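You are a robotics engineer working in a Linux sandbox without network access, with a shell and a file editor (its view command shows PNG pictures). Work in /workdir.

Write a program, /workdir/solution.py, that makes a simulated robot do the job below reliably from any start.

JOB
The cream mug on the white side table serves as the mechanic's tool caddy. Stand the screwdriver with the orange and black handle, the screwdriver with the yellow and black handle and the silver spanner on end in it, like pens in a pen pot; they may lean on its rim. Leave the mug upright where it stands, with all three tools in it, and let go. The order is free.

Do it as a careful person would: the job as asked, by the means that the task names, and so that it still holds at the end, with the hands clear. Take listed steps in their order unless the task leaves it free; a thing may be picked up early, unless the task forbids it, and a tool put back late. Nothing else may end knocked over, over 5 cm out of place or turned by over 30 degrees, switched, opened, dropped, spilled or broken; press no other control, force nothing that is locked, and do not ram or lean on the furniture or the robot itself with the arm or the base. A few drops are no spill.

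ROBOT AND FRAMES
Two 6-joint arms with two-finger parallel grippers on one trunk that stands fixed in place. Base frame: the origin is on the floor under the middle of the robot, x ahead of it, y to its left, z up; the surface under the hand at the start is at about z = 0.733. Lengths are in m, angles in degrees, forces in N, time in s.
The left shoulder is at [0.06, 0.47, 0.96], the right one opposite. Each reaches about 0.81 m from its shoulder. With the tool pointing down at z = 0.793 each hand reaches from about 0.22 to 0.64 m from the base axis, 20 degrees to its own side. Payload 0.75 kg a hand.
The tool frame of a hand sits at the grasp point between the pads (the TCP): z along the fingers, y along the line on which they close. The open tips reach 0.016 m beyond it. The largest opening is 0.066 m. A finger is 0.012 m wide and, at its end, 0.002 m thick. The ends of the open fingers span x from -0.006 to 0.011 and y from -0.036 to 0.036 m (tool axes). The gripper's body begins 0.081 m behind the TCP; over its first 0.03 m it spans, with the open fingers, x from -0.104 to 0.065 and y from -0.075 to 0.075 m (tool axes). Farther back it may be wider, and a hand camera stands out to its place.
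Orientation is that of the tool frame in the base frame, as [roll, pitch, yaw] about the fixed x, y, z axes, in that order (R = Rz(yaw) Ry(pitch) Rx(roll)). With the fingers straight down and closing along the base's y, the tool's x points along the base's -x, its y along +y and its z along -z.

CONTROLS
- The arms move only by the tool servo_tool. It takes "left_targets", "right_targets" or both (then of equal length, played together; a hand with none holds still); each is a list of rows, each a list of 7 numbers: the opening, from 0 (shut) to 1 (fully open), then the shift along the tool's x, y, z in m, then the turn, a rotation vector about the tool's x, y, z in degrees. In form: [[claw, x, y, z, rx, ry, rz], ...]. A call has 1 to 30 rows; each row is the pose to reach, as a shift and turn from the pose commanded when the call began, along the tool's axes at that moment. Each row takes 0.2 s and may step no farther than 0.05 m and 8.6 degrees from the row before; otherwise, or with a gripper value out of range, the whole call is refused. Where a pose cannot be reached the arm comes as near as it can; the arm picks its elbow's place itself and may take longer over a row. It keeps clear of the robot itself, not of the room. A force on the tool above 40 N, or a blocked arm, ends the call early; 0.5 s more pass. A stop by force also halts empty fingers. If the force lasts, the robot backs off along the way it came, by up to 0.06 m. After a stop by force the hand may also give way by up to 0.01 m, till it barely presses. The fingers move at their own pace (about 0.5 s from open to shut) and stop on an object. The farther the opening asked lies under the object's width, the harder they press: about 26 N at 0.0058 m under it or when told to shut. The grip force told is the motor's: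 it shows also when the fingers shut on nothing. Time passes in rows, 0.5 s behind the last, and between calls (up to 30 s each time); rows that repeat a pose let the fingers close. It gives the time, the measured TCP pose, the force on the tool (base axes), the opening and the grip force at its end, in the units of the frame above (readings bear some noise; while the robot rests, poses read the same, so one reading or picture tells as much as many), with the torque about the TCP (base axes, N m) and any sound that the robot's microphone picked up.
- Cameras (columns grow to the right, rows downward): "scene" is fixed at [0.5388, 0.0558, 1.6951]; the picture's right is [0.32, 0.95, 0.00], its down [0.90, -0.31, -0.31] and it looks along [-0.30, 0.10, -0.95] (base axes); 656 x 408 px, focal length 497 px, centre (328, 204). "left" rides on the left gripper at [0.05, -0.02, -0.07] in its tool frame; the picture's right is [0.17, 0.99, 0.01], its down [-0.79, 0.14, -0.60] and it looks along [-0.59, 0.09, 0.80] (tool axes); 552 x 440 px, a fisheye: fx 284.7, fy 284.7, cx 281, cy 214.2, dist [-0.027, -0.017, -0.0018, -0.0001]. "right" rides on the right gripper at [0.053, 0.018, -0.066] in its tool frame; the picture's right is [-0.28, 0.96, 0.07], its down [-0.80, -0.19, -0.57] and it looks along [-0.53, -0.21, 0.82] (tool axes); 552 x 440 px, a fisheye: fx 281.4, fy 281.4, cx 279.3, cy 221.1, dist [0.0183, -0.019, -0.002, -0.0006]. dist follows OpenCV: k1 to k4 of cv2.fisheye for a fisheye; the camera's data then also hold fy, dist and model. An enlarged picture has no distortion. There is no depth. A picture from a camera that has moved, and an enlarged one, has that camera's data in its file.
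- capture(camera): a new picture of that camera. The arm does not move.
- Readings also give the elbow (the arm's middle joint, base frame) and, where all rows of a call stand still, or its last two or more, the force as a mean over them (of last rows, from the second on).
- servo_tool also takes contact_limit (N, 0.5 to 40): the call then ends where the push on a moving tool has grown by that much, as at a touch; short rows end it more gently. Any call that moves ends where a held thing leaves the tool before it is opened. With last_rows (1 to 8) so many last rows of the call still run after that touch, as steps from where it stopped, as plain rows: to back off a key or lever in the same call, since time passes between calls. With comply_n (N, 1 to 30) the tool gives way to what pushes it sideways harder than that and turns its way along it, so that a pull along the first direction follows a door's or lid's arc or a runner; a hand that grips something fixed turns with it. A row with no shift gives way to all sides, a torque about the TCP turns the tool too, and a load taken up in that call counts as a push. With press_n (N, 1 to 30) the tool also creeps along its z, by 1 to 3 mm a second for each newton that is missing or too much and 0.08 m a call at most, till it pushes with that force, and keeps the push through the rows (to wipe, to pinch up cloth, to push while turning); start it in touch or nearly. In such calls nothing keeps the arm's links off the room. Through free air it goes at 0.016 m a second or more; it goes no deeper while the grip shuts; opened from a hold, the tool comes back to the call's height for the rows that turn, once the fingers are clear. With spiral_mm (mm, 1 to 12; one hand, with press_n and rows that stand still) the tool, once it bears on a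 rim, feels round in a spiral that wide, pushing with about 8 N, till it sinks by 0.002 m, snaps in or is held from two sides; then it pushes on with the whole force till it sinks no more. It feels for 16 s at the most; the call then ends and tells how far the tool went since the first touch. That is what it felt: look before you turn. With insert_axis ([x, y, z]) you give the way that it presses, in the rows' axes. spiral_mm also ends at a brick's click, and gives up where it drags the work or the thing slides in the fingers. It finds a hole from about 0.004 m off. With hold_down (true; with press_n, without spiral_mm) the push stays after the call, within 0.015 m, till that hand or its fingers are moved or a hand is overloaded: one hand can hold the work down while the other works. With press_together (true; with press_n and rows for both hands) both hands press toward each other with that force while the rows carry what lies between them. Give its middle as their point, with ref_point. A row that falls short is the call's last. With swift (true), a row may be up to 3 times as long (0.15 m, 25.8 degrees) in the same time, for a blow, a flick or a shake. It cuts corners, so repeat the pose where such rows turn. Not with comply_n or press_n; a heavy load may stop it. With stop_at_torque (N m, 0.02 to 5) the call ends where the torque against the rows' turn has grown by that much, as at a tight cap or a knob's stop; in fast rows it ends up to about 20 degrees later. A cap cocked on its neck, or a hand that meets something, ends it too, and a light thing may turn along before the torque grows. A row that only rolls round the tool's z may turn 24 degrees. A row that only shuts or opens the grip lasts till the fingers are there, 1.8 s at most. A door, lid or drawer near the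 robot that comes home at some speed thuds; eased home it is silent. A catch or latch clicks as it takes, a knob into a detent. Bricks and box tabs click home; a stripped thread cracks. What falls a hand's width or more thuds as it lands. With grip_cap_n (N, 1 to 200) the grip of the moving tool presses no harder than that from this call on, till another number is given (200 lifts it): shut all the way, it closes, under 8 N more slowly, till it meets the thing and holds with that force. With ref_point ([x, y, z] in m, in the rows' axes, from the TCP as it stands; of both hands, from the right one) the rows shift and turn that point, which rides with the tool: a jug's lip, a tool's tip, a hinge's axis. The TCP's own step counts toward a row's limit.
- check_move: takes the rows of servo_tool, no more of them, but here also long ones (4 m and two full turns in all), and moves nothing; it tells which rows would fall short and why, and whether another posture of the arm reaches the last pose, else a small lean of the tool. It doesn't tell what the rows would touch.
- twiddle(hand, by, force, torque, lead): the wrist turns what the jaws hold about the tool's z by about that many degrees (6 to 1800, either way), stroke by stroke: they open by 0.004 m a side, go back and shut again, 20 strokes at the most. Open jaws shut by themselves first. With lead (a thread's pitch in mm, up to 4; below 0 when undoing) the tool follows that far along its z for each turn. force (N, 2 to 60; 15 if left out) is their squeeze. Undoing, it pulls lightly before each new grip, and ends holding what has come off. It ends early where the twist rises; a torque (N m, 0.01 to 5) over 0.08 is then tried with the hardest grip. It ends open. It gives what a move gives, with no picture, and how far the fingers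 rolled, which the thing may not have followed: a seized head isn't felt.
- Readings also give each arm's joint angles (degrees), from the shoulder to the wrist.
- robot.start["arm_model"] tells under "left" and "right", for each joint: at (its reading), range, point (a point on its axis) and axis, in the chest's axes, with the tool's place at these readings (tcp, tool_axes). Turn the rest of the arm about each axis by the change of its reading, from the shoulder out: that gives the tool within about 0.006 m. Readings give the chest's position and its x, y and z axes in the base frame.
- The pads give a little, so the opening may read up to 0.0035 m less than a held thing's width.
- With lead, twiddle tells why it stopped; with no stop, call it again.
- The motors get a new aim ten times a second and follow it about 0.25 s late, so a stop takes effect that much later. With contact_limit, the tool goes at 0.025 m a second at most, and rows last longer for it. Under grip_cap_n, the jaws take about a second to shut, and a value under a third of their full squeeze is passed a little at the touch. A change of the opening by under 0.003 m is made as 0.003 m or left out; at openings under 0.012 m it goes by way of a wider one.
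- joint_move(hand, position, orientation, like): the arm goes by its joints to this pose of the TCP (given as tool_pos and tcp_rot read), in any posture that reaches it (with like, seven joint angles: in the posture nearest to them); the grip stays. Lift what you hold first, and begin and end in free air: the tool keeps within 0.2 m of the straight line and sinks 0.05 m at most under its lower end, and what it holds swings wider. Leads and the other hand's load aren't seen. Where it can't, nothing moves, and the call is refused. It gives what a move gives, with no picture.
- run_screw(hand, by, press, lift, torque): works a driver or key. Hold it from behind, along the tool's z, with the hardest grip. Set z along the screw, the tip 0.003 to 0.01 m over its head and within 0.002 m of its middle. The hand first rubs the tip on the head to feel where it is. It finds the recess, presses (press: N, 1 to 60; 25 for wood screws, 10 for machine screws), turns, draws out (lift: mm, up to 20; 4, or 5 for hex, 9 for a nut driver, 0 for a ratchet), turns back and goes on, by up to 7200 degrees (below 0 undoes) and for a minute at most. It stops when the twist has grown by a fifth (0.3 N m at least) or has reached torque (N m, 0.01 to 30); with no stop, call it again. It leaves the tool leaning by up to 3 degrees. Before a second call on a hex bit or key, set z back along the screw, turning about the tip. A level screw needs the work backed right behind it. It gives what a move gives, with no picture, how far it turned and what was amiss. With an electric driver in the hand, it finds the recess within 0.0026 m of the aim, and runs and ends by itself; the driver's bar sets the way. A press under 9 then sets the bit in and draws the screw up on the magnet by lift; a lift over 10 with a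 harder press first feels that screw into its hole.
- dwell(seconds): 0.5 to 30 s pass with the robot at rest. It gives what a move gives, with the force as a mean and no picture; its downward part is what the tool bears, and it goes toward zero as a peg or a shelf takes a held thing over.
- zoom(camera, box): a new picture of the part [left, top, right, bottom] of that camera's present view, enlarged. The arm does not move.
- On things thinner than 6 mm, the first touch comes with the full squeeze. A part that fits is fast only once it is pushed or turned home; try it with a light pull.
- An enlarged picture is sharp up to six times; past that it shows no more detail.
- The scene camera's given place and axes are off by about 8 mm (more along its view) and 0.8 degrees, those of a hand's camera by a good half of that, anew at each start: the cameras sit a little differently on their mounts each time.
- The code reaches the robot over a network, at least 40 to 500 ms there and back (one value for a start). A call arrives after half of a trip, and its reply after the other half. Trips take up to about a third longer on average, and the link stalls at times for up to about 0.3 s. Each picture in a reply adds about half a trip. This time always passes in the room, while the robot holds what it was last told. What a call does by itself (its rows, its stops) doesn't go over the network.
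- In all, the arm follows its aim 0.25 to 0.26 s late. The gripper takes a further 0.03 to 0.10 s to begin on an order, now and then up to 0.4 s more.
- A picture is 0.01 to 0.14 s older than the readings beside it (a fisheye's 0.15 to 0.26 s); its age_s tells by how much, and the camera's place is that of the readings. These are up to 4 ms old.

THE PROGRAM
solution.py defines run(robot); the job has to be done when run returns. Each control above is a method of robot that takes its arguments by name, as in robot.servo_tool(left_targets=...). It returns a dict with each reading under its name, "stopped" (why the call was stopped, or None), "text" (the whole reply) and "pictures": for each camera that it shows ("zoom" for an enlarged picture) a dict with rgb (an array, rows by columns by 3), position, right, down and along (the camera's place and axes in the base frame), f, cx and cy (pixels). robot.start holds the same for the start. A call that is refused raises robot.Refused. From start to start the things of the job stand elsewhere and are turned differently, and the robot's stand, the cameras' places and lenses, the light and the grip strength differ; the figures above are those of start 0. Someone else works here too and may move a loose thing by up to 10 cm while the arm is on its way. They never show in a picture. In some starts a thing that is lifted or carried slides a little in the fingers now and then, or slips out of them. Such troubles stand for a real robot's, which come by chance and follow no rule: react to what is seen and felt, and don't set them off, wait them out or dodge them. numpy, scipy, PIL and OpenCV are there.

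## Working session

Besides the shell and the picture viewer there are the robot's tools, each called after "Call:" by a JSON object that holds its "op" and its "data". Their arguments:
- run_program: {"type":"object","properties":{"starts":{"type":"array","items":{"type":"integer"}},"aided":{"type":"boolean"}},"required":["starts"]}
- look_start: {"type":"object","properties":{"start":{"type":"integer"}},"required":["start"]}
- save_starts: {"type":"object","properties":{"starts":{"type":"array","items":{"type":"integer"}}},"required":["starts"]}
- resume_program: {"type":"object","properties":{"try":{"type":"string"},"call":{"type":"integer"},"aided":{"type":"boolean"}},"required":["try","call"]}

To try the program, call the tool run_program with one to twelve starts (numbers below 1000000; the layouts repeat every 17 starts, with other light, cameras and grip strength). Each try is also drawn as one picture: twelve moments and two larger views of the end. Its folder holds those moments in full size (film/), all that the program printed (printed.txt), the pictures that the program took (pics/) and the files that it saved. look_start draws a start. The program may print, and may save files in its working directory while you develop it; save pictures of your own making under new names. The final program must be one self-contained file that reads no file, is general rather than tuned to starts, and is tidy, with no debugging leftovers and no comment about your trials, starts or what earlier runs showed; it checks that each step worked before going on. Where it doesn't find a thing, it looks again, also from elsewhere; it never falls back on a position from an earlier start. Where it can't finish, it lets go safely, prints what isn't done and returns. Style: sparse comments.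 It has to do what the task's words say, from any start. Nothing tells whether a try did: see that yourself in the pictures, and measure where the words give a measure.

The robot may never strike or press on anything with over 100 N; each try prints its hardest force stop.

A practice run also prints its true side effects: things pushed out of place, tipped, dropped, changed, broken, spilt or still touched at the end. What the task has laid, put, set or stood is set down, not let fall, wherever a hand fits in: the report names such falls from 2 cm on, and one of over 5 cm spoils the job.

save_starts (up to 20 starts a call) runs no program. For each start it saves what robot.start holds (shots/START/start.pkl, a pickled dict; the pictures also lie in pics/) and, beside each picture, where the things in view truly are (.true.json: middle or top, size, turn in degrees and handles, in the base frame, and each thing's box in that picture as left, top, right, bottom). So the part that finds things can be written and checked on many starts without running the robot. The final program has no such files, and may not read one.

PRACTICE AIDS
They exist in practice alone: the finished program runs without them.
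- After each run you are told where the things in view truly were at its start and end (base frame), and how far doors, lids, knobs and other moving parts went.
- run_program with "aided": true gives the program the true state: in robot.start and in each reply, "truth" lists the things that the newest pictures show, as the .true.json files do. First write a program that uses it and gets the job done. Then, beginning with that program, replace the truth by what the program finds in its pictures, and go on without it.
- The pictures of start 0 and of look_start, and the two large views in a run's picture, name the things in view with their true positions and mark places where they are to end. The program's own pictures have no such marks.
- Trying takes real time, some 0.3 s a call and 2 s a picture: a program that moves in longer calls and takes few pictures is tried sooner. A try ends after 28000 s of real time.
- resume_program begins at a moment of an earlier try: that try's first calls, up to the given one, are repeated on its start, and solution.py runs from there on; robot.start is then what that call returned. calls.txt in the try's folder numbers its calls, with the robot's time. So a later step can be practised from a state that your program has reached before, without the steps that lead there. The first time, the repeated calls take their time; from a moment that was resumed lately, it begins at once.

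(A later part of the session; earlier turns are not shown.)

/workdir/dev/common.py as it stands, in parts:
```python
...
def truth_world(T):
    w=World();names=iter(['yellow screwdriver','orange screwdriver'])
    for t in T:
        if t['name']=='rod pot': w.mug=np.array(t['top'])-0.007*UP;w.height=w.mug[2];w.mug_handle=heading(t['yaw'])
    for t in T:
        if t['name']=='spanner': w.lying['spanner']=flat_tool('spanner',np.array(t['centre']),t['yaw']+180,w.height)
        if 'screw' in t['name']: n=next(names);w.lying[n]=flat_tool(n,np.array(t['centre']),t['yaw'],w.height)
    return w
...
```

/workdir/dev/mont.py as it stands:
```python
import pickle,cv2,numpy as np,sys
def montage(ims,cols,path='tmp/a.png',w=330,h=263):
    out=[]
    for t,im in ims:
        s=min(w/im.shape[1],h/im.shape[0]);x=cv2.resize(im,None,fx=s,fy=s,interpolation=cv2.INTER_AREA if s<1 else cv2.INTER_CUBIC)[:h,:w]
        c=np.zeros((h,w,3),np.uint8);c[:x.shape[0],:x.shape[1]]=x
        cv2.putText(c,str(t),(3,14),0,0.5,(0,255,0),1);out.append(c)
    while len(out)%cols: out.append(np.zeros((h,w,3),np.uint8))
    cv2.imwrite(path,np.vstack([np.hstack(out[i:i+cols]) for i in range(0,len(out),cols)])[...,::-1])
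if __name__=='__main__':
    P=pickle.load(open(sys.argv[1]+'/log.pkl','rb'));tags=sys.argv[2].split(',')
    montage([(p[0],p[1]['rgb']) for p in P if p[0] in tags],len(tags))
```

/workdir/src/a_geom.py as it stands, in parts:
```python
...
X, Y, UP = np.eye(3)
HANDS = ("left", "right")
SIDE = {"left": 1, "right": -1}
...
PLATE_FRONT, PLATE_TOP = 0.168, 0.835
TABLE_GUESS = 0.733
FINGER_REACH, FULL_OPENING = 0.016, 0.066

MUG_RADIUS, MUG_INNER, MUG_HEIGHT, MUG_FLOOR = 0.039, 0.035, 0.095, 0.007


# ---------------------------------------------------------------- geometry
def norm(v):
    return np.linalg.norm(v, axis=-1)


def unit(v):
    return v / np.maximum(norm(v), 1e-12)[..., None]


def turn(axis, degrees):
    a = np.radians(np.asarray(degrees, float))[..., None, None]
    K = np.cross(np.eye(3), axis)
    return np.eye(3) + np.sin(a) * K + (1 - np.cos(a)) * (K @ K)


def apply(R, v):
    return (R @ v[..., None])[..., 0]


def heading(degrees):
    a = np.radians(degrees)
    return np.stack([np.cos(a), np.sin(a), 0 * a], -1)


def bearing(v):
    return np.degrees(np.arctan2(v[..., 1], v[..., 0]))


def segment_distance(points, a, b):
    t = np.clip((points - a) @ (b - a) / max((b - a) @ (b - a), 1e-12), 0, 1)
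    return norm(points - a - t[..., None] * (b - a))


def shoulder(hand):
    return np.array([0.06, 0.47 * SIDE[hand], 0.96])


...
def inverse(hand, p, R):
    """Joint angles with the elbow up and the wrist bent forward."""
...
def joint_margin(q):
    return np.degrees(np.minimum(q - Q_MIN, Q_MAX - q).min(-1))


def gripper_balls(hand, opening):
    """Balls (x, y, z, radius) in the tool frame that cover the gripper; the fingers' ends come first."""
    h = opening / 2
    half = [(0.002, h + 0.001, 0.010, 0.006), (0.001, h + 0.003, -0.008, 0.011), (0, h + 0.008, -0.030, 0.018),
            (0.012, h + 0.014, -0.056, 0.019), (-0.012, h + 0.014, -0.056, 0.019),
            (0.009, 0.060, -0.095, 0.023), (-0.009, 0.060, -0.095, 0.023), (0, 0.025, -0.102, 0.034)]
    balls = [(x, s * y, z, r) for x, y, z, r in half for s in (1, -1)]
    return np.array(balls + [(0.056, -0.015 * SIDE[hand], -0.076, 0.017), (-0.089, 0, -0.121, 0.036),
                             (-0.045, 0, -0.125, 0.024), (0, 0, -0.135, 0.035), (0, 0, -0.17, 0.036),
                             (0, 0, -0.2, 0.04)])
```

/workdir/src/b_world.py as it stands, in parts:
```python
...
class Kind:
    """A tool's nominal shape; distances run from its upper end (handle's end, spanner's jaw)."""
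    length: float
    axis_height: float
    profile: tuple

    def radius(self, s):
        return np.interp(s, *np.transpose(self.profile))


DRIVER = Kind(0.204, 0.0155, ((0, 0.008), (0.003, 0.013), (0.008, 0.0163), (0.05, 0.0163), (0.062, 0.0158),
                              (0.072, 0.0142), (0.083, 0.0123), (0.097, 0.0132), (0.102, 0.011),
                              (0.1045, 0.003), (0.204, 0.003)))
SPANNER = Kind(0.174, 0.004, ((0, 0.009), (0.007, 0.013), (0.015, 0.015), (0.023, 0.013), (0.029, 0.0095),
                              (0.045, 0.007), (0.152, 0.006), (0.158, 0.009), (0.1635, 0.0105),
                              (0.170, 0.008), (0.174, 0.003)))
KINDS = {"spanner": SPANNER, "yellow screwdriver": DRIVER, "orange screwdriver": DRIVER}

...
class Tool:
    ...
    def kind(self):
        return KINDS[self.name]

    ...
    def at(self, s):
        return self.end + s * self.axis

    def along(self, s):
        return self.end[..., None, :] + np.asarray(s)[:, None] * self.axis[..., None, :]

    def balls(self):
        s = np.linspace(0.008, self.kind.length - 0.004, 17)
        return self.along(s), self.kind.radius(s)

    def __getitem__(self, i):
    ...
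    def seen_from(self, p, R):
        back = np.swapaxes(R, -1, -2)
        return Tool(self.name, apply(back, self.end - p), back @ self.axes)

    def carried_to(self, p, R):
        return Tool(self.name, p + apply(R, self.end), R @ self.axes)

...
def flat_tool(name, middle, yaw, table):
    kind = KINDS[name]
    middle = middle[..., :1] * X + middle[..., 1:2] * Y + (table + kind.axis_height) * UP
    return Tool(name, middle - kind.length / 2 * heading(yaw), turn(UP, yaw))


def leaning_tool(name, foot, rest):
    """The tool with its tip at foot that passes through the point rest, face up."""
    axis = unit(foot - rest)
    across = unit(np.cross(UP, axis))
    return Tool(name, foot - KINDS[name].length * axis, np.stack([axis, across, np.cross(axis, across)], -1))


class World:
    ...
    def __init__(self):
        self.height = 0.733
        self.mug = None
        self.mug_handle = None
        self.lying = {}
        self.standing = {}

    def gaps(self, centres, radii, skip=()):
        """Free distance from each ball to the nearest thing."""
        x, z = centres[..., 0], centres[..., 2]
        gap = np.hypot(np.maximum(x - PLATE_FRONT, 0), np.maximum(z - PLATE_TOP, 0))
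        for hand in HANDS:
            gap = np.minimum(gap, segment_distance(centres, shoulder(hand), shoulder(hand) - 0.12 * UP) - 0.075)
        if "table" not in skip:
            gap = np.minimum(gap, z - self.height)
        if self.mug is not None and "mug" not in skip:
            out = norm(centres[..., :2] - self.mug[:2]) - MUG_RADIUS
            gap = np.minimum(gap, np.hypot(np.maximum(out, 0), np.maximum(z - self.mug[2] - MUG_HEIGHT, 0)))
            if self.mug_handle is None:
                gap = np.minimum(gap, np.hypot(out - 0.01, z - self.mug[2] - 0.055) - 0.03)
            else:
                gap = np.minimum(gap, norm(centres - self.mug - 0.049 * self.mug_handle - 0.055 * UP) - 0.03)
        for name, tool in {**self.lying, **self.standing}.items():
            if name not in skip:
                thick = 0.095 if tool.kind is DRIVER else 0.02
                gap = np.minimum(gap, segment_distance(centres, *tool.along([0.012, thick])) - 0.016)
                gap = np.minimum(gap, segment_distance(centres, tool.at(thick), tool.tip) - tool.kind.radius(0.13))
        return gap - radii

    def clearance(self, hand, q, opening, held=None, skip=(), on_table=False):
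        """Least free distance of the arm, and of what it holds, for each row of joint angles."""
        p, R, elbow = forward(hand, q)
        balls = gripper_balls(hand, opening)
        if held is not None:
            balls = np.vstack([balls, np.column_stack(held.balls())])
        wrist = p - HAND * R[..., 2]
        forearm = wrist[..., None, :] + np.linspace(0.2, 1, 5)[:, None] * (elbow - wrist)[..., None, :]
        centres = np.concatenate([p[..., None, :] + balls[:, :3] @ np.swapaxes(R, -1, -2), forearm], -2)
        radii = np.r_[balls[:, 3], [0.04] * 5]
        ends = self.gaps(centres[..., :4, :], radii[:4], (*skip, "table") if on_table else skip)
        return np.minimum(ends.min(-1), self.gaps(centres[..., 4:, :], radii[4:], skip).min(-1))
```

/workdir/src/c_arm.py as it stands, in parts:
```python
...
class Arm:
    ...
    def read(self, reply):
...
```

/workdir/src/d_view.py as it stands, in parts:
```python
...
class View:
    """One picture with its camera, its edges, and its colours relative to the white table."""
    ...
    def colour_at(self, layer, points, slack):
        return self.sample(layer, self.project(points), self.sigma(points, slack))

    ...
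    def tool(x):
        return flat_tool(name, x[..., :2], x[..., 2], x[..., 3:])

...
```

View /workdir/tmp/a.png

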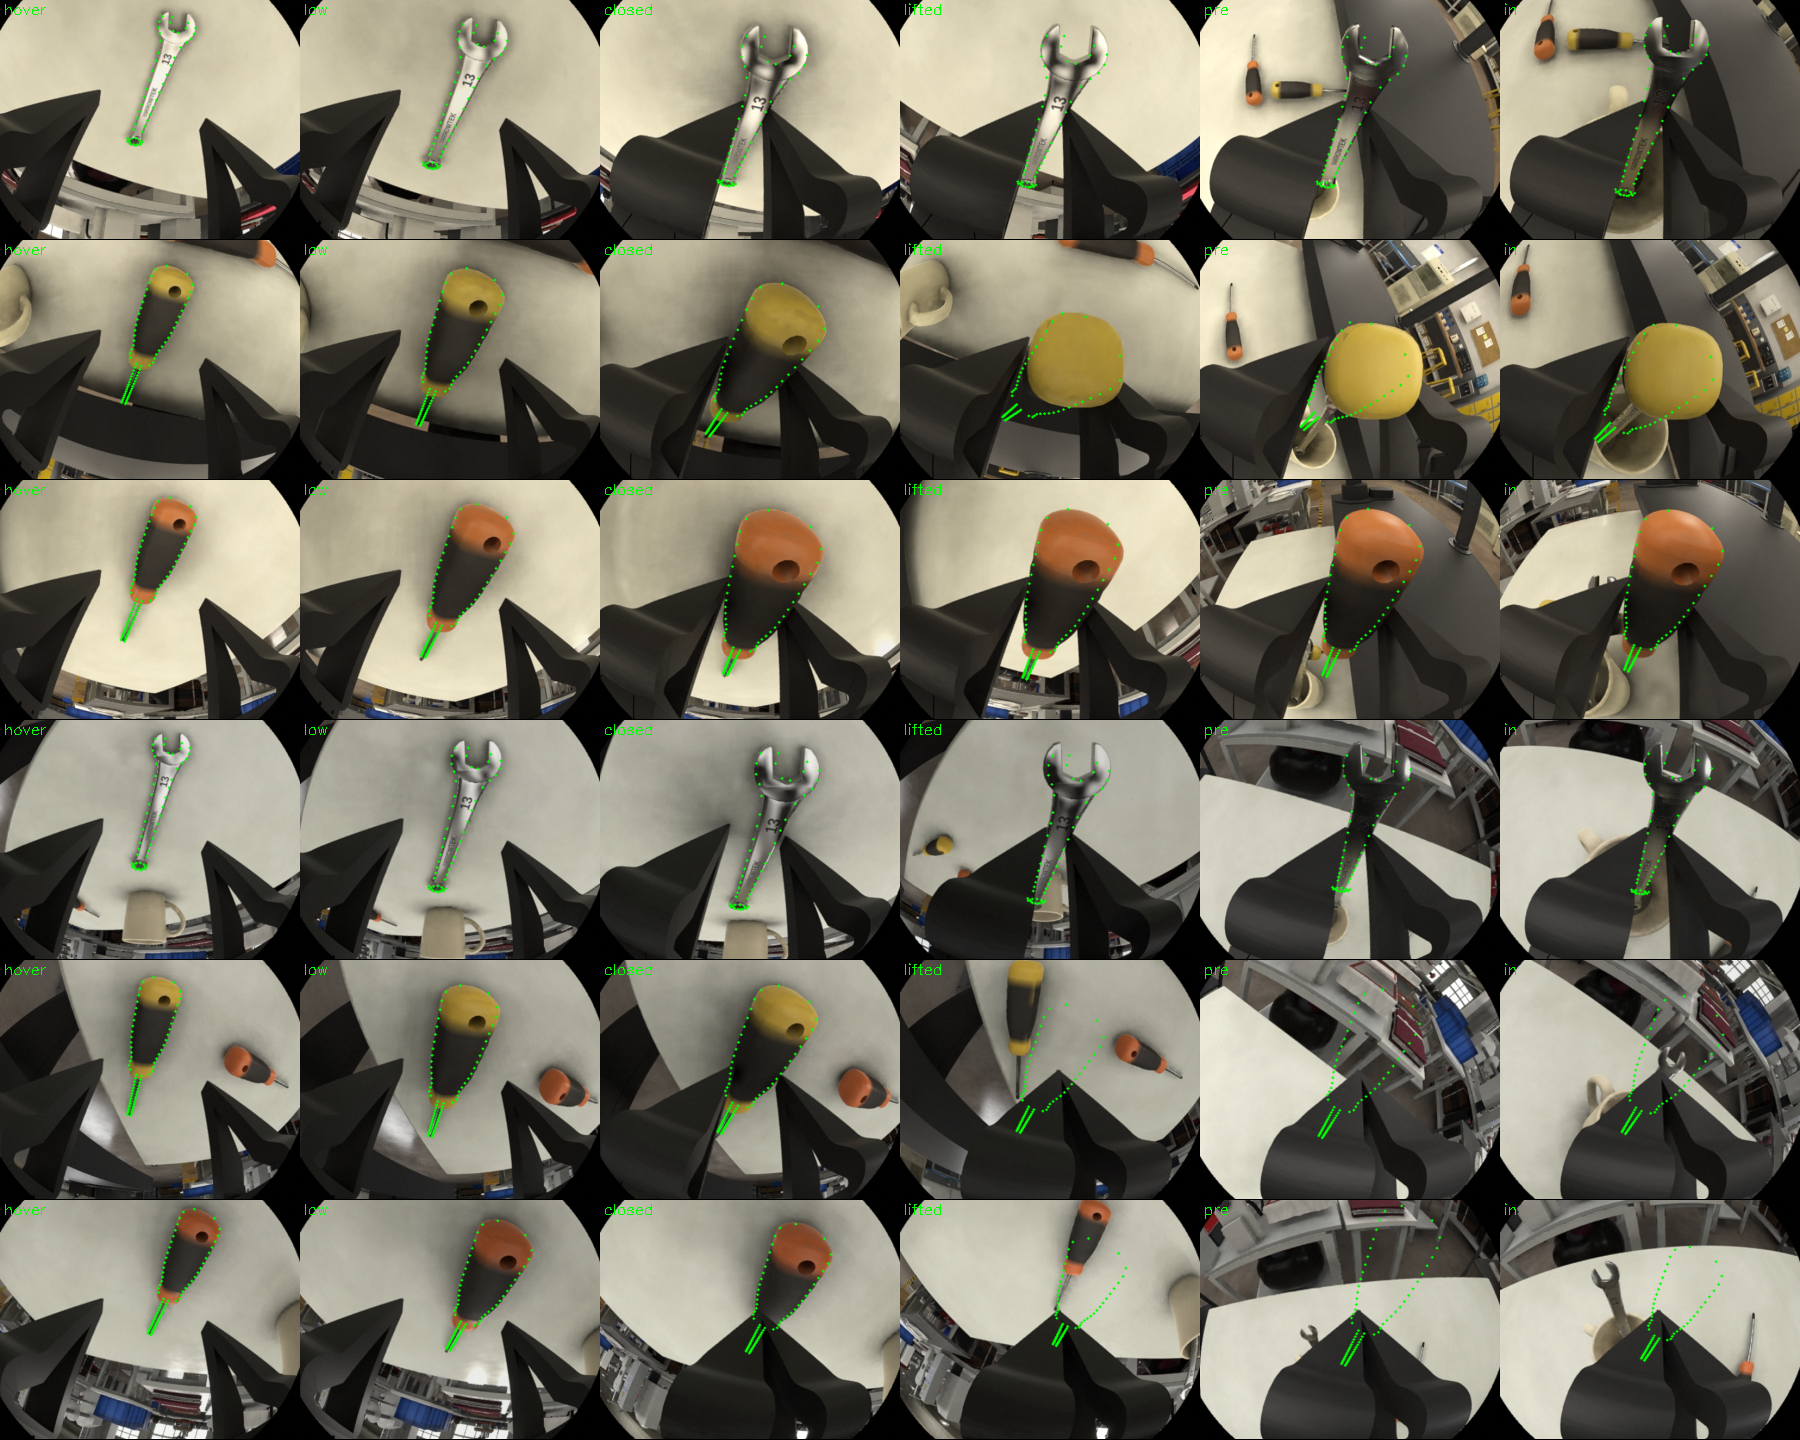

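```bash
cd /workdir && cat > src/e_plan.py <<'E'
# ---------------------------------------------------------------- plans

LOOKS = (0.11, 0.02, -0.04)


@dataclass
class Grasp:
    """A pose of the hand in a lying tool's axes, with the fingertips on the table. May be a batch."""
    station: np.ndarray
    p: np.ndarray
    R: np.ndarray
    back: np.ndarray
    cost: np.ndarray
    direct: np.ndarray

    def __getitem__(self, i):
        return Grasp(*(part[i] for part in vars(self).values()))

    def pose(self, tool, above=0.0):
        return tool.end + apply(tool.axes, self.p + above * self.back), tool.axes @ self.R


def list_grasps(kind, stations, rolls):
    """The direct ones suit the mug: the tip will hang down, in sight of the hand's camera."""
    pitches, swings = (13, 20, 6, 28, -4, -15, -28, 38, -38), (0, 180, 20, -20, 160, 200)
    station, pitch, roll, swing = np.transpose(list(itertools.product(stations, pitches, rolls, swings)))
    R = turn(X, roll) @ turn(Y, -pitch) @ turn(UP, swing) @ np.diag([-1.0, 1, -1])
    corners = np.array([(x, y * kind.opening / 2, FINGER_REACH) for x in (-0.005, 0.008) for y in (1, -1)])
    depth = ((R @ corners.T)[:, 2].min(1) + kind.axis_height) / -R[:, 2, 2]
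    cost = ((pitch - 13) / 30) ** 2 + (roll / max(rolls) * 2) ** 2 + 0.5 * (swing > 90) + 2 * (swing % 180 != 0)
    direct = (swing == 0) & (station == stations[0]) & (pitch > 0) & (pitch < 30) & (np.abs(roll) < 0.7 * max(rolls))
    return Grasp(station, station[:, None] * X + depth[:, None] * R[..., 2], R, turn(X, roll)[..., 2],
                 cost + 25 * np.abs(station - stations[0]), direct)


GRASPS = {DRIVER: list_grasps(DRIVER, (0.047, 0.063, 0.03, 0.087), (0, 8, -8, 16, -16, 23, -23, 30, -30)),
          SPANNER: list_grasps(SPANNER, (0.055, 0.08, 0.105, 0.13), (0, 4, -4, 8, -8))}
DIRECT = {kind: grasps[grasps.direct] for kind, grasps in GRASPS.items()}


def shortfall(value, enough, least):
    """0 from enough upward, rising to 1 at least, and infinite below that."""
    return np.where(value < least, np.inf, np.maximum((enough - value) / (enough - least), 0) ** 2)


def grasp_cost(world, hand, tool, grasp):
    """What each grasp of a lying tool costs; infinite where the hand cannot get there."""
    q = np.stack([inverse(hand, *grasp.pose(tool, above)) for above in (0, 0.04, 0.08)], -2)
    cost = grasp.cost + 2 * shortfall(joint_margin(q).min(-1), 14, 0)
    cost = np.where(np.ptp(q, axis=-2).max(-1) < 1, cost, np.inf)
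    able = np.isfinite(cost)
    gap = world.clearance(hand, q[able], tool.kind.opening, skip=[tool.name], on_table=True).min(-1)
    cost[able] += 3 * shortfall(gap, 0.03, 0.007)
    return cost


def best_grasp(world, hand, tool, grasps):
    cost = grasp_cost(world, hand, tool, grasps)
    return grasps[cost.argmin()], cost.min()


def plan_place(world, hand, tool, grasp, taker):
    """A free place on the table where hand can lay the tool and taker can best pick it up, and its cost."""
    x, y, yaw = np.mgrid[0.23:0.58:0.03, -0.3:0.56:0.035, -180:180:15].reshape(3, -1)
    places = flat_tool(tool.name, np.c_[x, y, 0 * x] + (tool.kind.length / 2 - 0.05) * heading(yaw), yaw, world.height)
    cost = 3 * shortfall(world.room_for(places), 0.065, 0.03) + grasp_cost(world, hand, places, grasp)
    places, cost = places[np.isfinite(cost)], cost[np.isfinite(cost)]
    if not len(cost):
        return None, np.inf
    swing = inverse(hand, *grasp.pose(places)) - inverse(hand, *grasp.pose(tool))
    later = grasp_cost(world, taker, places[:, None], DIRECT[tool.kind]).min(1)
    nearer = 6 + 10 * norm(places.at(0.05)[:, :2] - [0.34, 0.2 * SIDE[taker]])
    cost += np.minimum(later, nearer) + 0.1 * np.abs(swing).max(1) + norm(places.at(0.1) - tool.at(0.1))
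    return places[cost.argmin()], cost.min()


def plan_relay(world, tool, taker):
    """The hand and grasp with which to move a tool to a better place, or None."""
    options = []
    for hand in HANDS:
        grasps = GRASPS[tool.kind]
        cost = grasp_cost(world, hand, tool, grasps)
        for camera_side in (grasps.R[:, 0, 0] < 0, grasps.R[:, 0, 0] > 0):
            i = np.where(camera_side, cost, np.inf).argmin()
            if camera_side[i] and np.isfinite(cost[i]):
                options.append((cost[i] + plan_place(world, hand, tool, grasps[i], taker)[1], hand, grasps[i]))
    return min(options, key=lambda o: o[0], default=(np.inf, None, None))


@dataclass
class Insertion:
    """A way into the mug: the hand's axes, the way the tool leans, and how far it passes the middle."""
    R: np.ndarray
    lean: np.ndarray
    aside: np.ndarray

    def tip(self, above_rim):
        """The tip's place, from the mug's base."""
        sunk = np.clip((LOOKS[1] - above_rim) / (LOOKS[1] + MUG_DEPTH), 0, 1)
        return self.aside - (0.002 + 0.019 * sunk) * self.lean + (MUG_HEIGHT + above_rim) * UP

    def tcp(self, held, above_rim):
        return self.tip(above_rim) - apply(self.R, held.tip)

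    def outcome(self, name, mug):
        rest = (MUG_INNER - KINDS[name].radius(0.095)) * self.lean + MUG_HEIGHT * UP
        return leaning_tool(name, mug + self.aside - 0.03 * self.lean + MUG_FLOOR * UP, mug + self.aside + rest)


def frame(first, second):
    second = unit(second - (second * first).sum(-1, keepdims=True) * first)
    return np.stack([first, second, np.cross(first, second)], -1)


def plan_insertion(world, hand, held):
    """The best way into the mug for a tool held like this, and its cost."""
    sways = range(-90, 91, 15) if held.kind is DRIVER else range(-45, 46, 15)
    azimuth, sway, aside = np.transpose(list(itertools.product(range(-180, 180, 10), sways, (0, 0.009, -0.009))))
    lean, tilt = heading(azimuth + sway), np.radians(held.kind.lean)
    R = frame(-np.cos(tilt) * UP - np.sin(tilt) * lean, heading(azimuth)) @ frame(held.axis, UP).T
    ways = Insertion(R, lean, aside[:, None] * np.cross(UP, lean))

    p = np.stack([world.mug + ways.tcp(held, above) for above in (*LOOKS, -0.065, -MUG_DEPTH)], 1)
    p = np.concatenate([p, p[:, -1:] - 0.06 * R[:, None, :, 2]], 1)
    q = inverse(hand, p, R[:, None])
    cost = 3 * shortfall(joint_margin(q).min(1), 22, 3) + np.where(np.ptp(q, axis=1).max(1) < 1.2, 0, np.inf)
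    cost += 3 * shortfall(world.clearance(hand, q, 0.05, skip=["mug", *world.standing]).min(1), 0.06, 0.02)
    cost += 12 * shortfall(world.clearance(hand, q, 0.05, skip=["mug"]).min(1), 0.03, -0.01)
    centres, radii = held.carried_to(p[:, :-1], R[:, None]).balls(40)
    for other in world.standing.values():
        cost += 4 * shortfall((other.distance(centres) - radii).min((1, 2)), 0.008, -0.04)
    cost += 0.6 * (sway / max(sways)) ** 2 + 20 * np.abs(aside)
    for other in world.lying.values():
        if other.name != held.name:
            cost += 3 * shortfall(norm((world.mug + 0.075 * lean - other.at(0.05))[:, :2]), 0.16, 0)
    i = cost.argmin()
    return Insertion(R[i], lean[i], ways.aside[i]), cost[i]


E
python - <<'E'
import re
s=open('/workdir/src/b_world.py').read()
s=s.replace('''    axis_height: float
    profile: tuple
''','''    axis_height: float
    opening: float
    lean: float
    profile: tuple
''')
s=s.replace('''DRIVER = Kind(0.204, 0.0155, ((0, 0.008), (0.003, 0.013), (0.008, 0.0163), (0.05, 0.0163), (0.062, 0.0158),
                              (0.072, 0.0142), (0.083, 0.0123), (0.097, 0.0132), (0.102, 0.011),
                              (0.1045, 0.003), (0.204, 0.003)))
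SPANNER = Kind(0.174, 0.004, ((0, 0.009), (0.007, 0.013), (0.015, 0.015), (0.023, 0.013), (0.029, 0.0095),
                              (0.045, 0.007), (0.152, 0.006), (0.158, 0.009), (0.1635, 0.0105),
                              (0.170, 0.008), (0.174, 0.003)))
''','''DRIVER = Kind(length=0.204, axis_height=0.0155, opening=0.055, lean=21,
              profile=((0, 0.008), (0.003, 0.013), (0.008, 0.0163), (0.05, 0.0163), (0.062, 0.0158), (0.072, 0.0142),
                       (0.083, 0.0123), (0.097, 0.0132), (0.102, 0.011), (0.1045, 0.003), (0.204, 0.003)))
SPANNER = Kind(length=0.174, axis_height=0.004, opening=0.036, lean=25,
               profile=((0, 0.009), (0.007, 0.013), (0.015, 0.015), (0.023, 0.013), (0.029, 0.0095), (0.045, 0.007),
                        (0.152, 0.006), (0.158, 0.009), (0.1635, 0.0105), (0.170, 0.008), (0.174, 0.003)))
''')
s=s.replace('''    def balls(self):
        s = np.linspace(0.008, self.kind.length - 0.004, 17)
        return self.along(s), self.kind.radius(s)
''','''    def balls(self, count=17):
        s = np.linspace(0.008, self.kind.length - 0.004, count)
        return self.along(s), self.kind.radius(s)

    def distance(self, points):
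        thick = 0.09 if self.kind is DRIVER else 0.02
        return np.minimum(segment_distance(points, self.at(0.012), self.at(thick)) - 0.016,
                          segment_distance(points, self.at(thick), self.tip) - self.kind.radius(0.13))
''')
s=s.replace('''                thick = 0.095 if tool.kind is DRIVER else 0.02
                gap = np.minimum(gap, segment_distance(centres, *tool.along([0.012, thick])) - 0.016)
                gap = np.minimum(gap, segment_distance(centres, tool.at(thick), tool.tip) - tool.kind.radius(0.13))
''','''                gap = np.minimum(gap, tool.distance(centres))
''')
s=s.replace('''        self.height = 0.733
''','''        self.height = TABLE_GUESS
        self.overview = None
''')
s=s.replace('''    def clearance(self''','''    def room_for(self, places):
        """Free distance round a tool laid at each of these places; 0 where bare table isn't seen all round."""
        name = places.name
        room = self.gaps(*places.balls(7), skip=(name, "table")).min(-1)
        spine = places.along(np.linspace(-0.04, places.kind.length + 0.04, 8))
        ground = np.concatenate([spine + side * places.axes[:, None, :, 1] for side in (-0.05, 0, 0.05)], 1)
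        bare = self.overview.colour_at("table", ground, 0.006) > 0.4
        known = self.gaps(ground, 0, skip=("table", "robot")) < 0.03
        return room * (bare | known).all(1)

    def clearance(self''')
s=s.replace('''        gap = np.hypot(np.maximum(x - PLATE_FRONT, 0), np.maximum(z - PLATE_TOP, 0))
        for hand in HANDS:
            gap = np.minimum(gap, segment_distance(centres, shoulder(hand), shoulder(hand) - 0.12 * UP) - 0.075)
''','''        gap = np.ones(x.shape)
        if "robot" not in skip:
            gap = np.hypot(np.maximum(x - PLATE_FRONT, 0), np.maximum(z - PLATE_TOP, 0))
            for hand in HANDS:
                gap = np.minimum(gap, segment_distance(centres, shoulder(hand), shoulder(hand) - 0.12 * UP) - 0.075)
''')
s=s.replace('''        ends = self.gaps(centres[..., :4, :], radii[:4], (*skip, "table") if on_table else skip)
        return np.minimum(ends.min(-1), self.gaps(centres[..., 4:, :], radii[4:], skip).min(-1))
''','''        fingers = self.gaps(centres[..., :10, :], radii[:10], (*skip, "table") if on_table else skip)
        return np.minimum(fingers.min(-1), self.gaps(centres[..., 10:, :], radii[10:], skip).min(-1))

''')
open('/workdir/src/b_world.py','w').write(s)
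s=open('/workdir/src/a_geom.py').read()
s=s.replace("0.039, 0.035, 0.095, 0.007\n","0.039, 0.035, 0.095, 0.007\nMUG_DEPTH = MUG_HEIGHT - MUG_FLOOR\n")
s=s.replace("the fingers' ends come first","the first ten are the fingers")
open('/workdir/src/a_geom.py','w').write(s)
E
cat > dev/t_plan.py <<'E'
exec(open('/workdir/dev/common.py').read())
def desc(g):
    z=g.R[:,2];return 's%.3f %s pitch %.0f roll %.0f sw %.0f'%(g.station,'A' if g.R[0,0]<0 else 'B',np.degrees(np.arcsin(z[0])),np.degrees(np.arctan2(z[1],-z[2])),np.degrees(np.arcsin(g.R[0,1])))
for i in range(int(sys.argv[1]),int(sys.argv[2])):
    s=pickle.load(open(f'shots/{i}/start.pkl','rb'));w=truth_world(json.load(open(f'shots/{i}/pics/000_scene.true.json'))['things'])
    w.overview=View(s['pictures']['scene'])
    m=(w.overview.layers['table']>0.5).astype(np.uint8);m=cv2.morphologyEx(m,cv2.MORPH_OPEN,np.ones((9,9)));c=max(cv2.findContours(m,0,2)[0],key=cv2.contourArea)
    w.overview.layers['table']=cv2.fillConvexPoly(np.zeros(m.shape,np.float32),cv2.convexHull(c),1.0)
    print('layout',i,'mug',w.mug[:2])
    t0=time.time()
    for n in KINDS:
        for step in range(4):
            t=w.lying[n];std=DIRECT[t.kind][0]
            ins={h:plan_insertion(w,h,t.seen_from(*std.pose(t)))[1] for h in HANDS}
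            gs={h:best_grasp(w,h,t,DIRECT[t.kind]) for h in HANDS}
            h=min(HANDS,key=lambda h:ins[h]+min(gs[h][1],4));g,c=gs[h]
            if c>2:
                rc,rh,rg=plan_relay(w,t,h)
                if rc<c:
                    pl,pc=plan_place(w,rh,t,rg,h);print('   ',n[:6],'relay',rh,desc(rg),'cost %.1f+%.1f (direct %.1f)'%(rc-pc,pc,c),t.at(0.05)[:2],'%.0f'%bearing(t.axis),'->',pl.at(0.05)[:2],'%.0f'%bearing(pl.axis));w.lying[n]=pl;continue
            if not np.isfinite(c): print('   ',n,'STUCK');break
            held=t.seen_from(*g.pose(t));way,ic=plan_insertion(w,h,held)
            q=inverse(h,w.mug+way.tcp(held,-MUG_DEPTH),way.R);cs,rs=held.carried_to(w.mug+way.tcp(held,-MUG_DEPTH),way.R).balls(40)
            print('   ',n[:6],'direct',h,desc(g),'cost %.1f | ins %.1f az %.0f lean %.0f aside %.0f'%(c,ic,bearing(way.R[:,2]),bearing(way.lean),norm(way.aside)*1000),np.degrees(q).round(),'gap %.0f'%(1000*w.clearance(h,q,0.05,skip=['mug'])),[round(1000*(o.distance(cs)-rs).min()) for o in w.standing.values()])
            del w.lying[n];w.standing[n]=way.outcome(n,w.mug);break
    print('    %.1fs'%(time.time()-t0))
E
python dev/t_plan.py 0 17
```

```text
layout 0 mug [0.405 0.3  ]
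    spanne relay left s0.055 A pitch -4 roll 0 sw 0 cost 0.8+0.5 (direct 2.0) [0.2895 0.4703] -37 -> [0.38 0.54] -75
    spanne direct left s0.055 A pitch 13 roll 0 sw 0 cost 0.0 | ins 0.0 az -120 lean -120 aside 0 [ -7.  30. 104. -48.  78. -42.] gap 92 []
    yellow direct left s0.047 A pitch 6 roll 16 sw 0 cost 2.9 | ins 0.5 az -56 lean -5 aside 9 [  -1.   17.  138. -114.   58.  -40.] gap 41 [0]
    orange relay left s0.047 A pitch -4 roll 0 sw 0 cost 1.1+0.6 (direct inf) [0.556  0.1857] 164 -> [0.47  0.155] -135
    orange direct left s0.047 A pitch 13 roll 0 sw 0 cost 0.0 | ins 1.0 az -95 lean 170 aside 0 [  6.  28. 125. -75.  84.  -5.] gap 30 [-6, 3]
    9.1s
layout 1 mug [0.573 0.155]
    spanne direct left s0.055 A pitch 13 roll 0 sw 0 cost 0.0 | ins 0.0 az -70 lean -70 aside 0 [-22.  43.  80. -68.  39. -83.] gap 77 []
    yellow direct left s0.047 A pitch 20 roll 0 sw 0 cost 0.3 | ins 0.4 az 22 lean 60 aside 9 [-42.  40.  78.  63.  53.  66.] gap 34 [0]
    orange relay right s0.047 A pitch 13 roll 0 sw 0 cost 0.0+0.3 (direct inf) [ 0.4566 -0.0987] 84 -> [0.29 0.05] 75
    orange direct left s0.047 A pitch 13 roll 0 sw 0 cost 0.0 | ins 1.4 az 25 lean 120 aside 9 [-50.  46.  85.  90.  71.  29.] gap 25 [-1, 0]
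    4.1s
layout 2 mug [0.27  0.273]
    spanne direct left s0.055 A pitch 13 roll 0 sw 0 cost 0.0 | ins 0.2 az -135 lean -155 aside 0 [-16.  20. 128. -48.  72. -21.] gap 54 []
    yellow relay left s0.087 A pitch -4 roll 0 sw 0 cost 1.5+1.4 (direct inf) [0.2265 0.1116] -14 -> [0.29 0.12] 0
    yellow direct left s0.047 A pitch 13 roll 0 sw 0 cost 0.0 | ins 0.4 az -96 lean -60 aside 9 [-11.  11. 140. -78.  61. -46.] gap 31 [-2]
    orange relay right s0.047 A pitch 28 roll -8 sw 0 cost 1.6+0.9 (direct inf) [ 0.5227 -0.0309] 93 -> [0.35 0.05] 45
    orange direct left s0.047 A pitch 13 roll 0 sw 0 cost 0.0 | ins 1.2 az -95 lean 0 aside 9 [  2.  24. 139. -80.  80. -38.] gap 25 [1, 0]
    7.0s
layout 3 mug [0.368 0.247]
    spanne relay left s0.080 A pitch -4 roll 0 sw 0 cost 0.9+1.1 (direct inf) [0.4768 0.2242] -45 -> [0.53 0.26] -105
    spanne direct left s0.055 A pitch 13 roll 0 sw 0 cost 0.0 | ins 0.0 az -130 lean -130 aside 0 [-16.  29. 105. -47.  79. -42.] gap 92 []
    yellow direct left s0.047 A pitch 6 roll 8 sw 0 cost 0.3 | ins 0.4 az -65 lean -30 aside 9 [ -13.   13.  138. -114.   51.  -40.] gap 32 [-1]
    orange direct left s0.047 A pitch 28 roll 0 sw 0 cost 0.4 | ins 0.7 az 39 lean 80 aside 9 [-55.  12. 122.  52.  63.  39.] gap 26 [-2, 9]
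    2.7s
layout 4 mug [0.273 0.28 ]
    spanne direct left s0.055 A pitch 6 roll 0 sw 0 cost 0.1 | ins 0.1 az -126 lean -145 aside 0 [-11.  20. 131. -54.  75. -19.] gap 58 []
    yellow direct left s0.047 A pitch 13 roll 0 sw 0 cost 0.0 | ins 0.4 az -86 lean -50 aside 9 [ -9.   5. 145. -84.  58. -48.] gap 31 [-2]
    orange direct left s0.047 A pitch 13 roll 0 sw 0 cost 0.0 | ins 1.4 az -85 lean 10 aside 9 [  5.  19. 146. -87.  78. -36.] gap 25 [1, 0]
    1.5s
layout 5 mug [0.373 0.181]
    spanne direct left s0.055 A pitch 13 roll 0 sw 0 cost 0.0 | ins 0.0 az 50 lean 50 aside 0 [-60.  36.  94.  49.  79.  47.] gap 86 []
    yellow direct left s0.047 A pitch 6 roll 8 sw 0 cost 0.5 | ins 1.5 az -75 lean -140 aside 9 [ -27.   21.  141. -126.   63.    4.] gap 21 [-1]
    orange direct right s0.047 A pitch 13 roll 0 sw 0 cost 0.0 | ins 4.3 az 85 lean -10 aside 9 [ 53.  58.  61. 113.  34.  77.] gap 18 [-5, 9]
    1.5s
layout 6 mug [0.366 0.015]
    spanne direct left s0.055 A pitch 28 roll 0 sw 0 cost 0.8 | ins 0.0 az -20 lean -20 aside 0 [-63.  34.  88.  42.  38. 107.] gap 70 []
    yellow direct right s0.047 A pitch 13 roll 0 sw 0 cost 0.0 | ins 0.5 az 92 lean 145 aside 9 [ 49.  31. 103. 102.  39.  35.] gap 28 [0]
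    orange direct right s0.047 A pitch 13 roll 0 sw 0 cost 0.0 | ins 2.0 az 105 lean -160 aside 9 [ 40.  39. 101. 101.  65.  19.] gap 21 [-3, -2]
    1.6s
layout 7 mug [0.427 0.211]
    spanne relay left s0.055 A pitch -15 roll 0 sw 0 cost 0.9+0.9 (direct inf) [0.4612 0.3197] 50 -> [0.47  0.365] 45
    spanne direct left s0.055 A pitch 13 roll 0 sw 0 cost 0.0 | ins 0.0 az 10 lean 10 aside 0 [-51.  24. 117.  83.  44.  52.] gap 90 []
    yellow relay left s0.047 A pitch 6 roll 23 sw 0 cost 3.6+2.5 (direct inf) [0.2187 0.1024] 83 -> [0.29 0.12] 90
    yellow direct left s0.047 A pitch 13 roll 0 sw 0 cost 0.0 | ins 0.4 az -84 lean -120 aside 9 [-19.  20. 123. -89.  51. -32.] gap 31 [0]
    orange direct left s0.047 A pitch 20 roll 8 sw 0 cost 0.6 | ins 0.9 az -111 lean 165 aside 9 [ -9.  31. 107. -66.  80. -19.] gap 28 [-2, 5]
    7.3s
layout 8 mug [0.49 0.22]
    spanne direct left s0.055 A pitch 13 roll 0 sw 0 cost 0.0 | ins 0.0 az -110 lean -110 aside 0 [-14.  42.  82. -55.  74. -59.] gap 92 []
    yellow direct left s0.047 A pitch 6 roll 0 sw 0 cost 0.1 | ins 0.5 az -56 lean -5 aside 9 [ -14.   28.  116. -120.   47.  -49.] gap 36 [-1]
    orange direct left s0.047 A pitch 28 roll 16 sw 0 cost 1.9 | ins 0.6 az 56 lean 115 aside 0 [-47.  35.  85.  48.  80.  39.] gap 28 [-7, 3]
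    1.5s
layout 9 mug [0.549 0.093]
    spanne direct left s0.055 A pitch 6 roll 0 sw 0 cost 0.1 | ins 0.1 az -70 lean -70 aside 0 [-28.  45.  82. -86.  35. -70.] gap 71 []
    yellow direct left s0.047 A pitch 13 roll 0 sw 0 cost 0.0 | ins 0.4 az 4 lean 40 aside 9 [-47.  41.  83.  80.  42.  60.] gap 32 [-1]
    orange direct left s0.047 A pitch 28 roll -8 sw 0 cost 1.2 | ins 0.9 az 17 lean 105 aside 9 [-53.  41.  80.  70.  59.  46.] gap 26 [0, 2]
    1.5s
layout 10 mug [0.309 0.283]
    spanne relay left s0.055 B pitch 13 roll 0 sw -0 cost 0.5+0.6 (direct 2.5) [0.3612 0.4313] 168 -> [0.35 0.47] -135
    spanne direct left s0.055 A pitch 13 roll 0 sw 0 cost 0.0 | ins 0.3 az 70 lean 70 aside 0 [-58.  26. 114.  39.  80.  31.] gap 61 []
    yellow direct left s0.047 A pitch 6 roll -8 sw 0 cost 0.6 | ins 3.1 az -95 lean -60 aside 9 [ -5.  18. 134. -79.  69. -42.] gap 12 [-3]
    orange relay left s0.087 A pitch -28 roll 8 sw 0 cost 3.4+3.4 (direct inf) [0.5569 0.0267] 157 -> [0.44 0.12] -135
    orange direct left s0.047 A pitch 13 roll 0 sw 0 cost 0.0 | ins 2.2 az -124 lean -160 aside 9 [ -8.  17. 129. -53.  78. -19.] gap 17 [-3, -5]
    6.6s
layout 11 mug [0.423 0.27 ]
    spanne direct left s0.055 A pitch 13 roll 0 sw 0 cost 0.0 | ins 0.0 az -120 lean -120 aside 0 [-10.  34.  98. -49.  78. -46.] gap 92 []
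    yellow relay right s0.047 A pitch 13 roll 0 sw 0 cost 0.0+0.4 (direct inf) [ 0.4098 -0.1235] 82 -> [0.32  0.015] 60
    yellow direct left s0.047 A pitch 6 roll 0 sw 0 cost 0.1 | ins 0.4 az -55 lean -20 aside 9 [ -10.   18.  132. -120.   48.  -39.] gap 30 [-1]
    orange direct left s0.047 A pitch 28 roll 16 sw 0 cost 2.8 | ins 0.6 az 49 lean 90 aside 9 [-47.  18. 113.  50.  66.  40.] gap 29 [-2, 9]
    5.1s
layout 12 mug [0.492 0.148]
    spanne relay left s0.130 A pitch -15 roll 0 sw 0 cost 3.1+2.9 (direct inf) [0.5399 0.242 ] 166 -> [0.5  0.33] -150
    spanne direct left s0.055 A pitch 13 roll 0 sw 0 cost 0.0 | ins 0.0 az 10 lean 10 aside 0 [-50.  35.  94.  72.  46.  69.] gap 92 []
    yellow direct right s0.047 A pitch 13 roll 0 sw 0 cost 0.0 | ins 3.3 az 75 lean 170 aside 9 [ 51.  57.  62. 121.  28.  29.] gap 45 [1]
    orange relay right s0.087 A pitch -28 roll -16 sw 0 cost 5.5+4.6 (direct inf) [ 0.589  -0.0109] 179 -> [0.38  0.015] -90
    orange direct left s0.047 A pitch 13 roll 0 sw 0 cost 0.0 | ins 4.4 az -55 lean 40 aside 9 [ -21.   31.  117. -137.   53.  -43.] gap 10 [-8, 9]
    4.9s
layout 13 mug [0.24  0.229]
    spanne direct left s0.055 A pitch 6 roll 0 sw 0 cost 0.1 | ins 0.2 az -104 lean -85 aside 0 [-22.  13. 144. -84.  60. -35.] gap 51 []
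    yellow direct left s0.047 A pitch 6 roll 8 sw 0 cost 0.4 | ins 0.7 az -135 lean -170 aside 9 [-21.  16. 133. -58.  82. -17.] gap 29 [-2]
    orange relay right s0.047 A pitch 28 roll 0 sw 0 cost 0.7+0.5 (direct inf) [ 0.5068 -0.0031] 41 -> [0.38 0.05] 45
    orange direct left s0.047 A pitch 13 roll 0 sw 0 cost 0.0 | ins 1.0 az -105 lean -10 aside 0 [-12.  21. 138. -83.  80. -43.] gap 31 [-6, 3]
    5.0s
layout 14 mug [0.338 0.249]
    spanne direct left s0.055 A pitch 6 roll 0 sw 0 cost 0.1 | ins 0.0 az -130 lean -130 aside 0 [-15.  29. 111. -52.  81. -36.] gap 71 []
    yellow direct left s0.047 A pitch 13 roll 0 sw 0 cost 0.0 | ins 0.4 az -76 lean -40 aside 9 [-14.  10. 136. -94.  50. -53.] gap 29 [-2]
    orange relay right s0.047 A pitch 20 roll 0 sw 0 cost 0.3+0.3 (direct inf) [ 0.4998 -0.0381] 41 -> [0.35 0.05] 45
    orange direct left s0.047 A pitch 13 roll 0 sw 0 cost 0.0 | ins 1.0 az -105 lean 160 aside 0 [ -4.  24. 132. -74.  84.  -2.] gap 30 [-6, 3]
    3.4s
layout 15 mug [0.305 0.235]
    spanne relay left s0.055 B pitch 13 roll 0 sw -0 cost 0.5+0.6 (direct inf) [0.501  0.4537] 178 -> [0.5  0.47] -150
    spanne direct left s0.055 A pitch 13 roll 0 sw 0 cost 0.0 | ins 0.4 az -89 lean -50 aside 0 [-17.  14. 138. -87.  53. -51.] gap 82 []
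    yellow direct left s0.047 A pitch 6 roll -8 sw 0 cost 1.3 | ins 0.4 az -125 lean -160 aside 9 [-15.  19. 126. -60.  82. -21.] gap 31 [-1]
    orange direct left s0.047 A pitch 20 roll 0 sw 0 cost 0.2 | ins 1.0 az -87 lean 10 aside 0 [ -8.  17. 138. -91.  69. -50.] gap 29 [-6, 3]
    4.1s
layout 16 mug [0.468 0.214]
    spanne direct left s0.055 A pitch 6 roll 0 sw 0 cost 0.1 | ins 0.0 az -110 lean -110 aside 0 [-14.  40.  88. -62.  76. -53.] gap 62 []
    yellow relay right s0.047 A pitch 13 roll 0 sw 0 cost 0.0+0.8 (direct inf) [ 0.3907 -0.1167] 103 -> [ 0.35  -0.055] -90
    yellow direct left s0.047 A pitch 20 roll 0 sw 0 cost 0.2 | ins 0.5 az 10 lean 65 aside 9 [-45.  18. 120.  89.  43.  35.] gap 29 [0]
    orange relay right s0.047 A pitch 13 roll 0 sw 0 cost 0.0+0.8 (direct inf) [ 0.4971 -0.208 ] 79 -> [ 0.38  -0.055] -60
    orange direct left s0.047 A pitch 20 roll 0 sw 0 cost 0.2 | ins 2.0 az 23 lean 120 aside 9 [-56.  27. 117.  88.  68.  16.] gap 21 [-3, -2]
    3.8s
```

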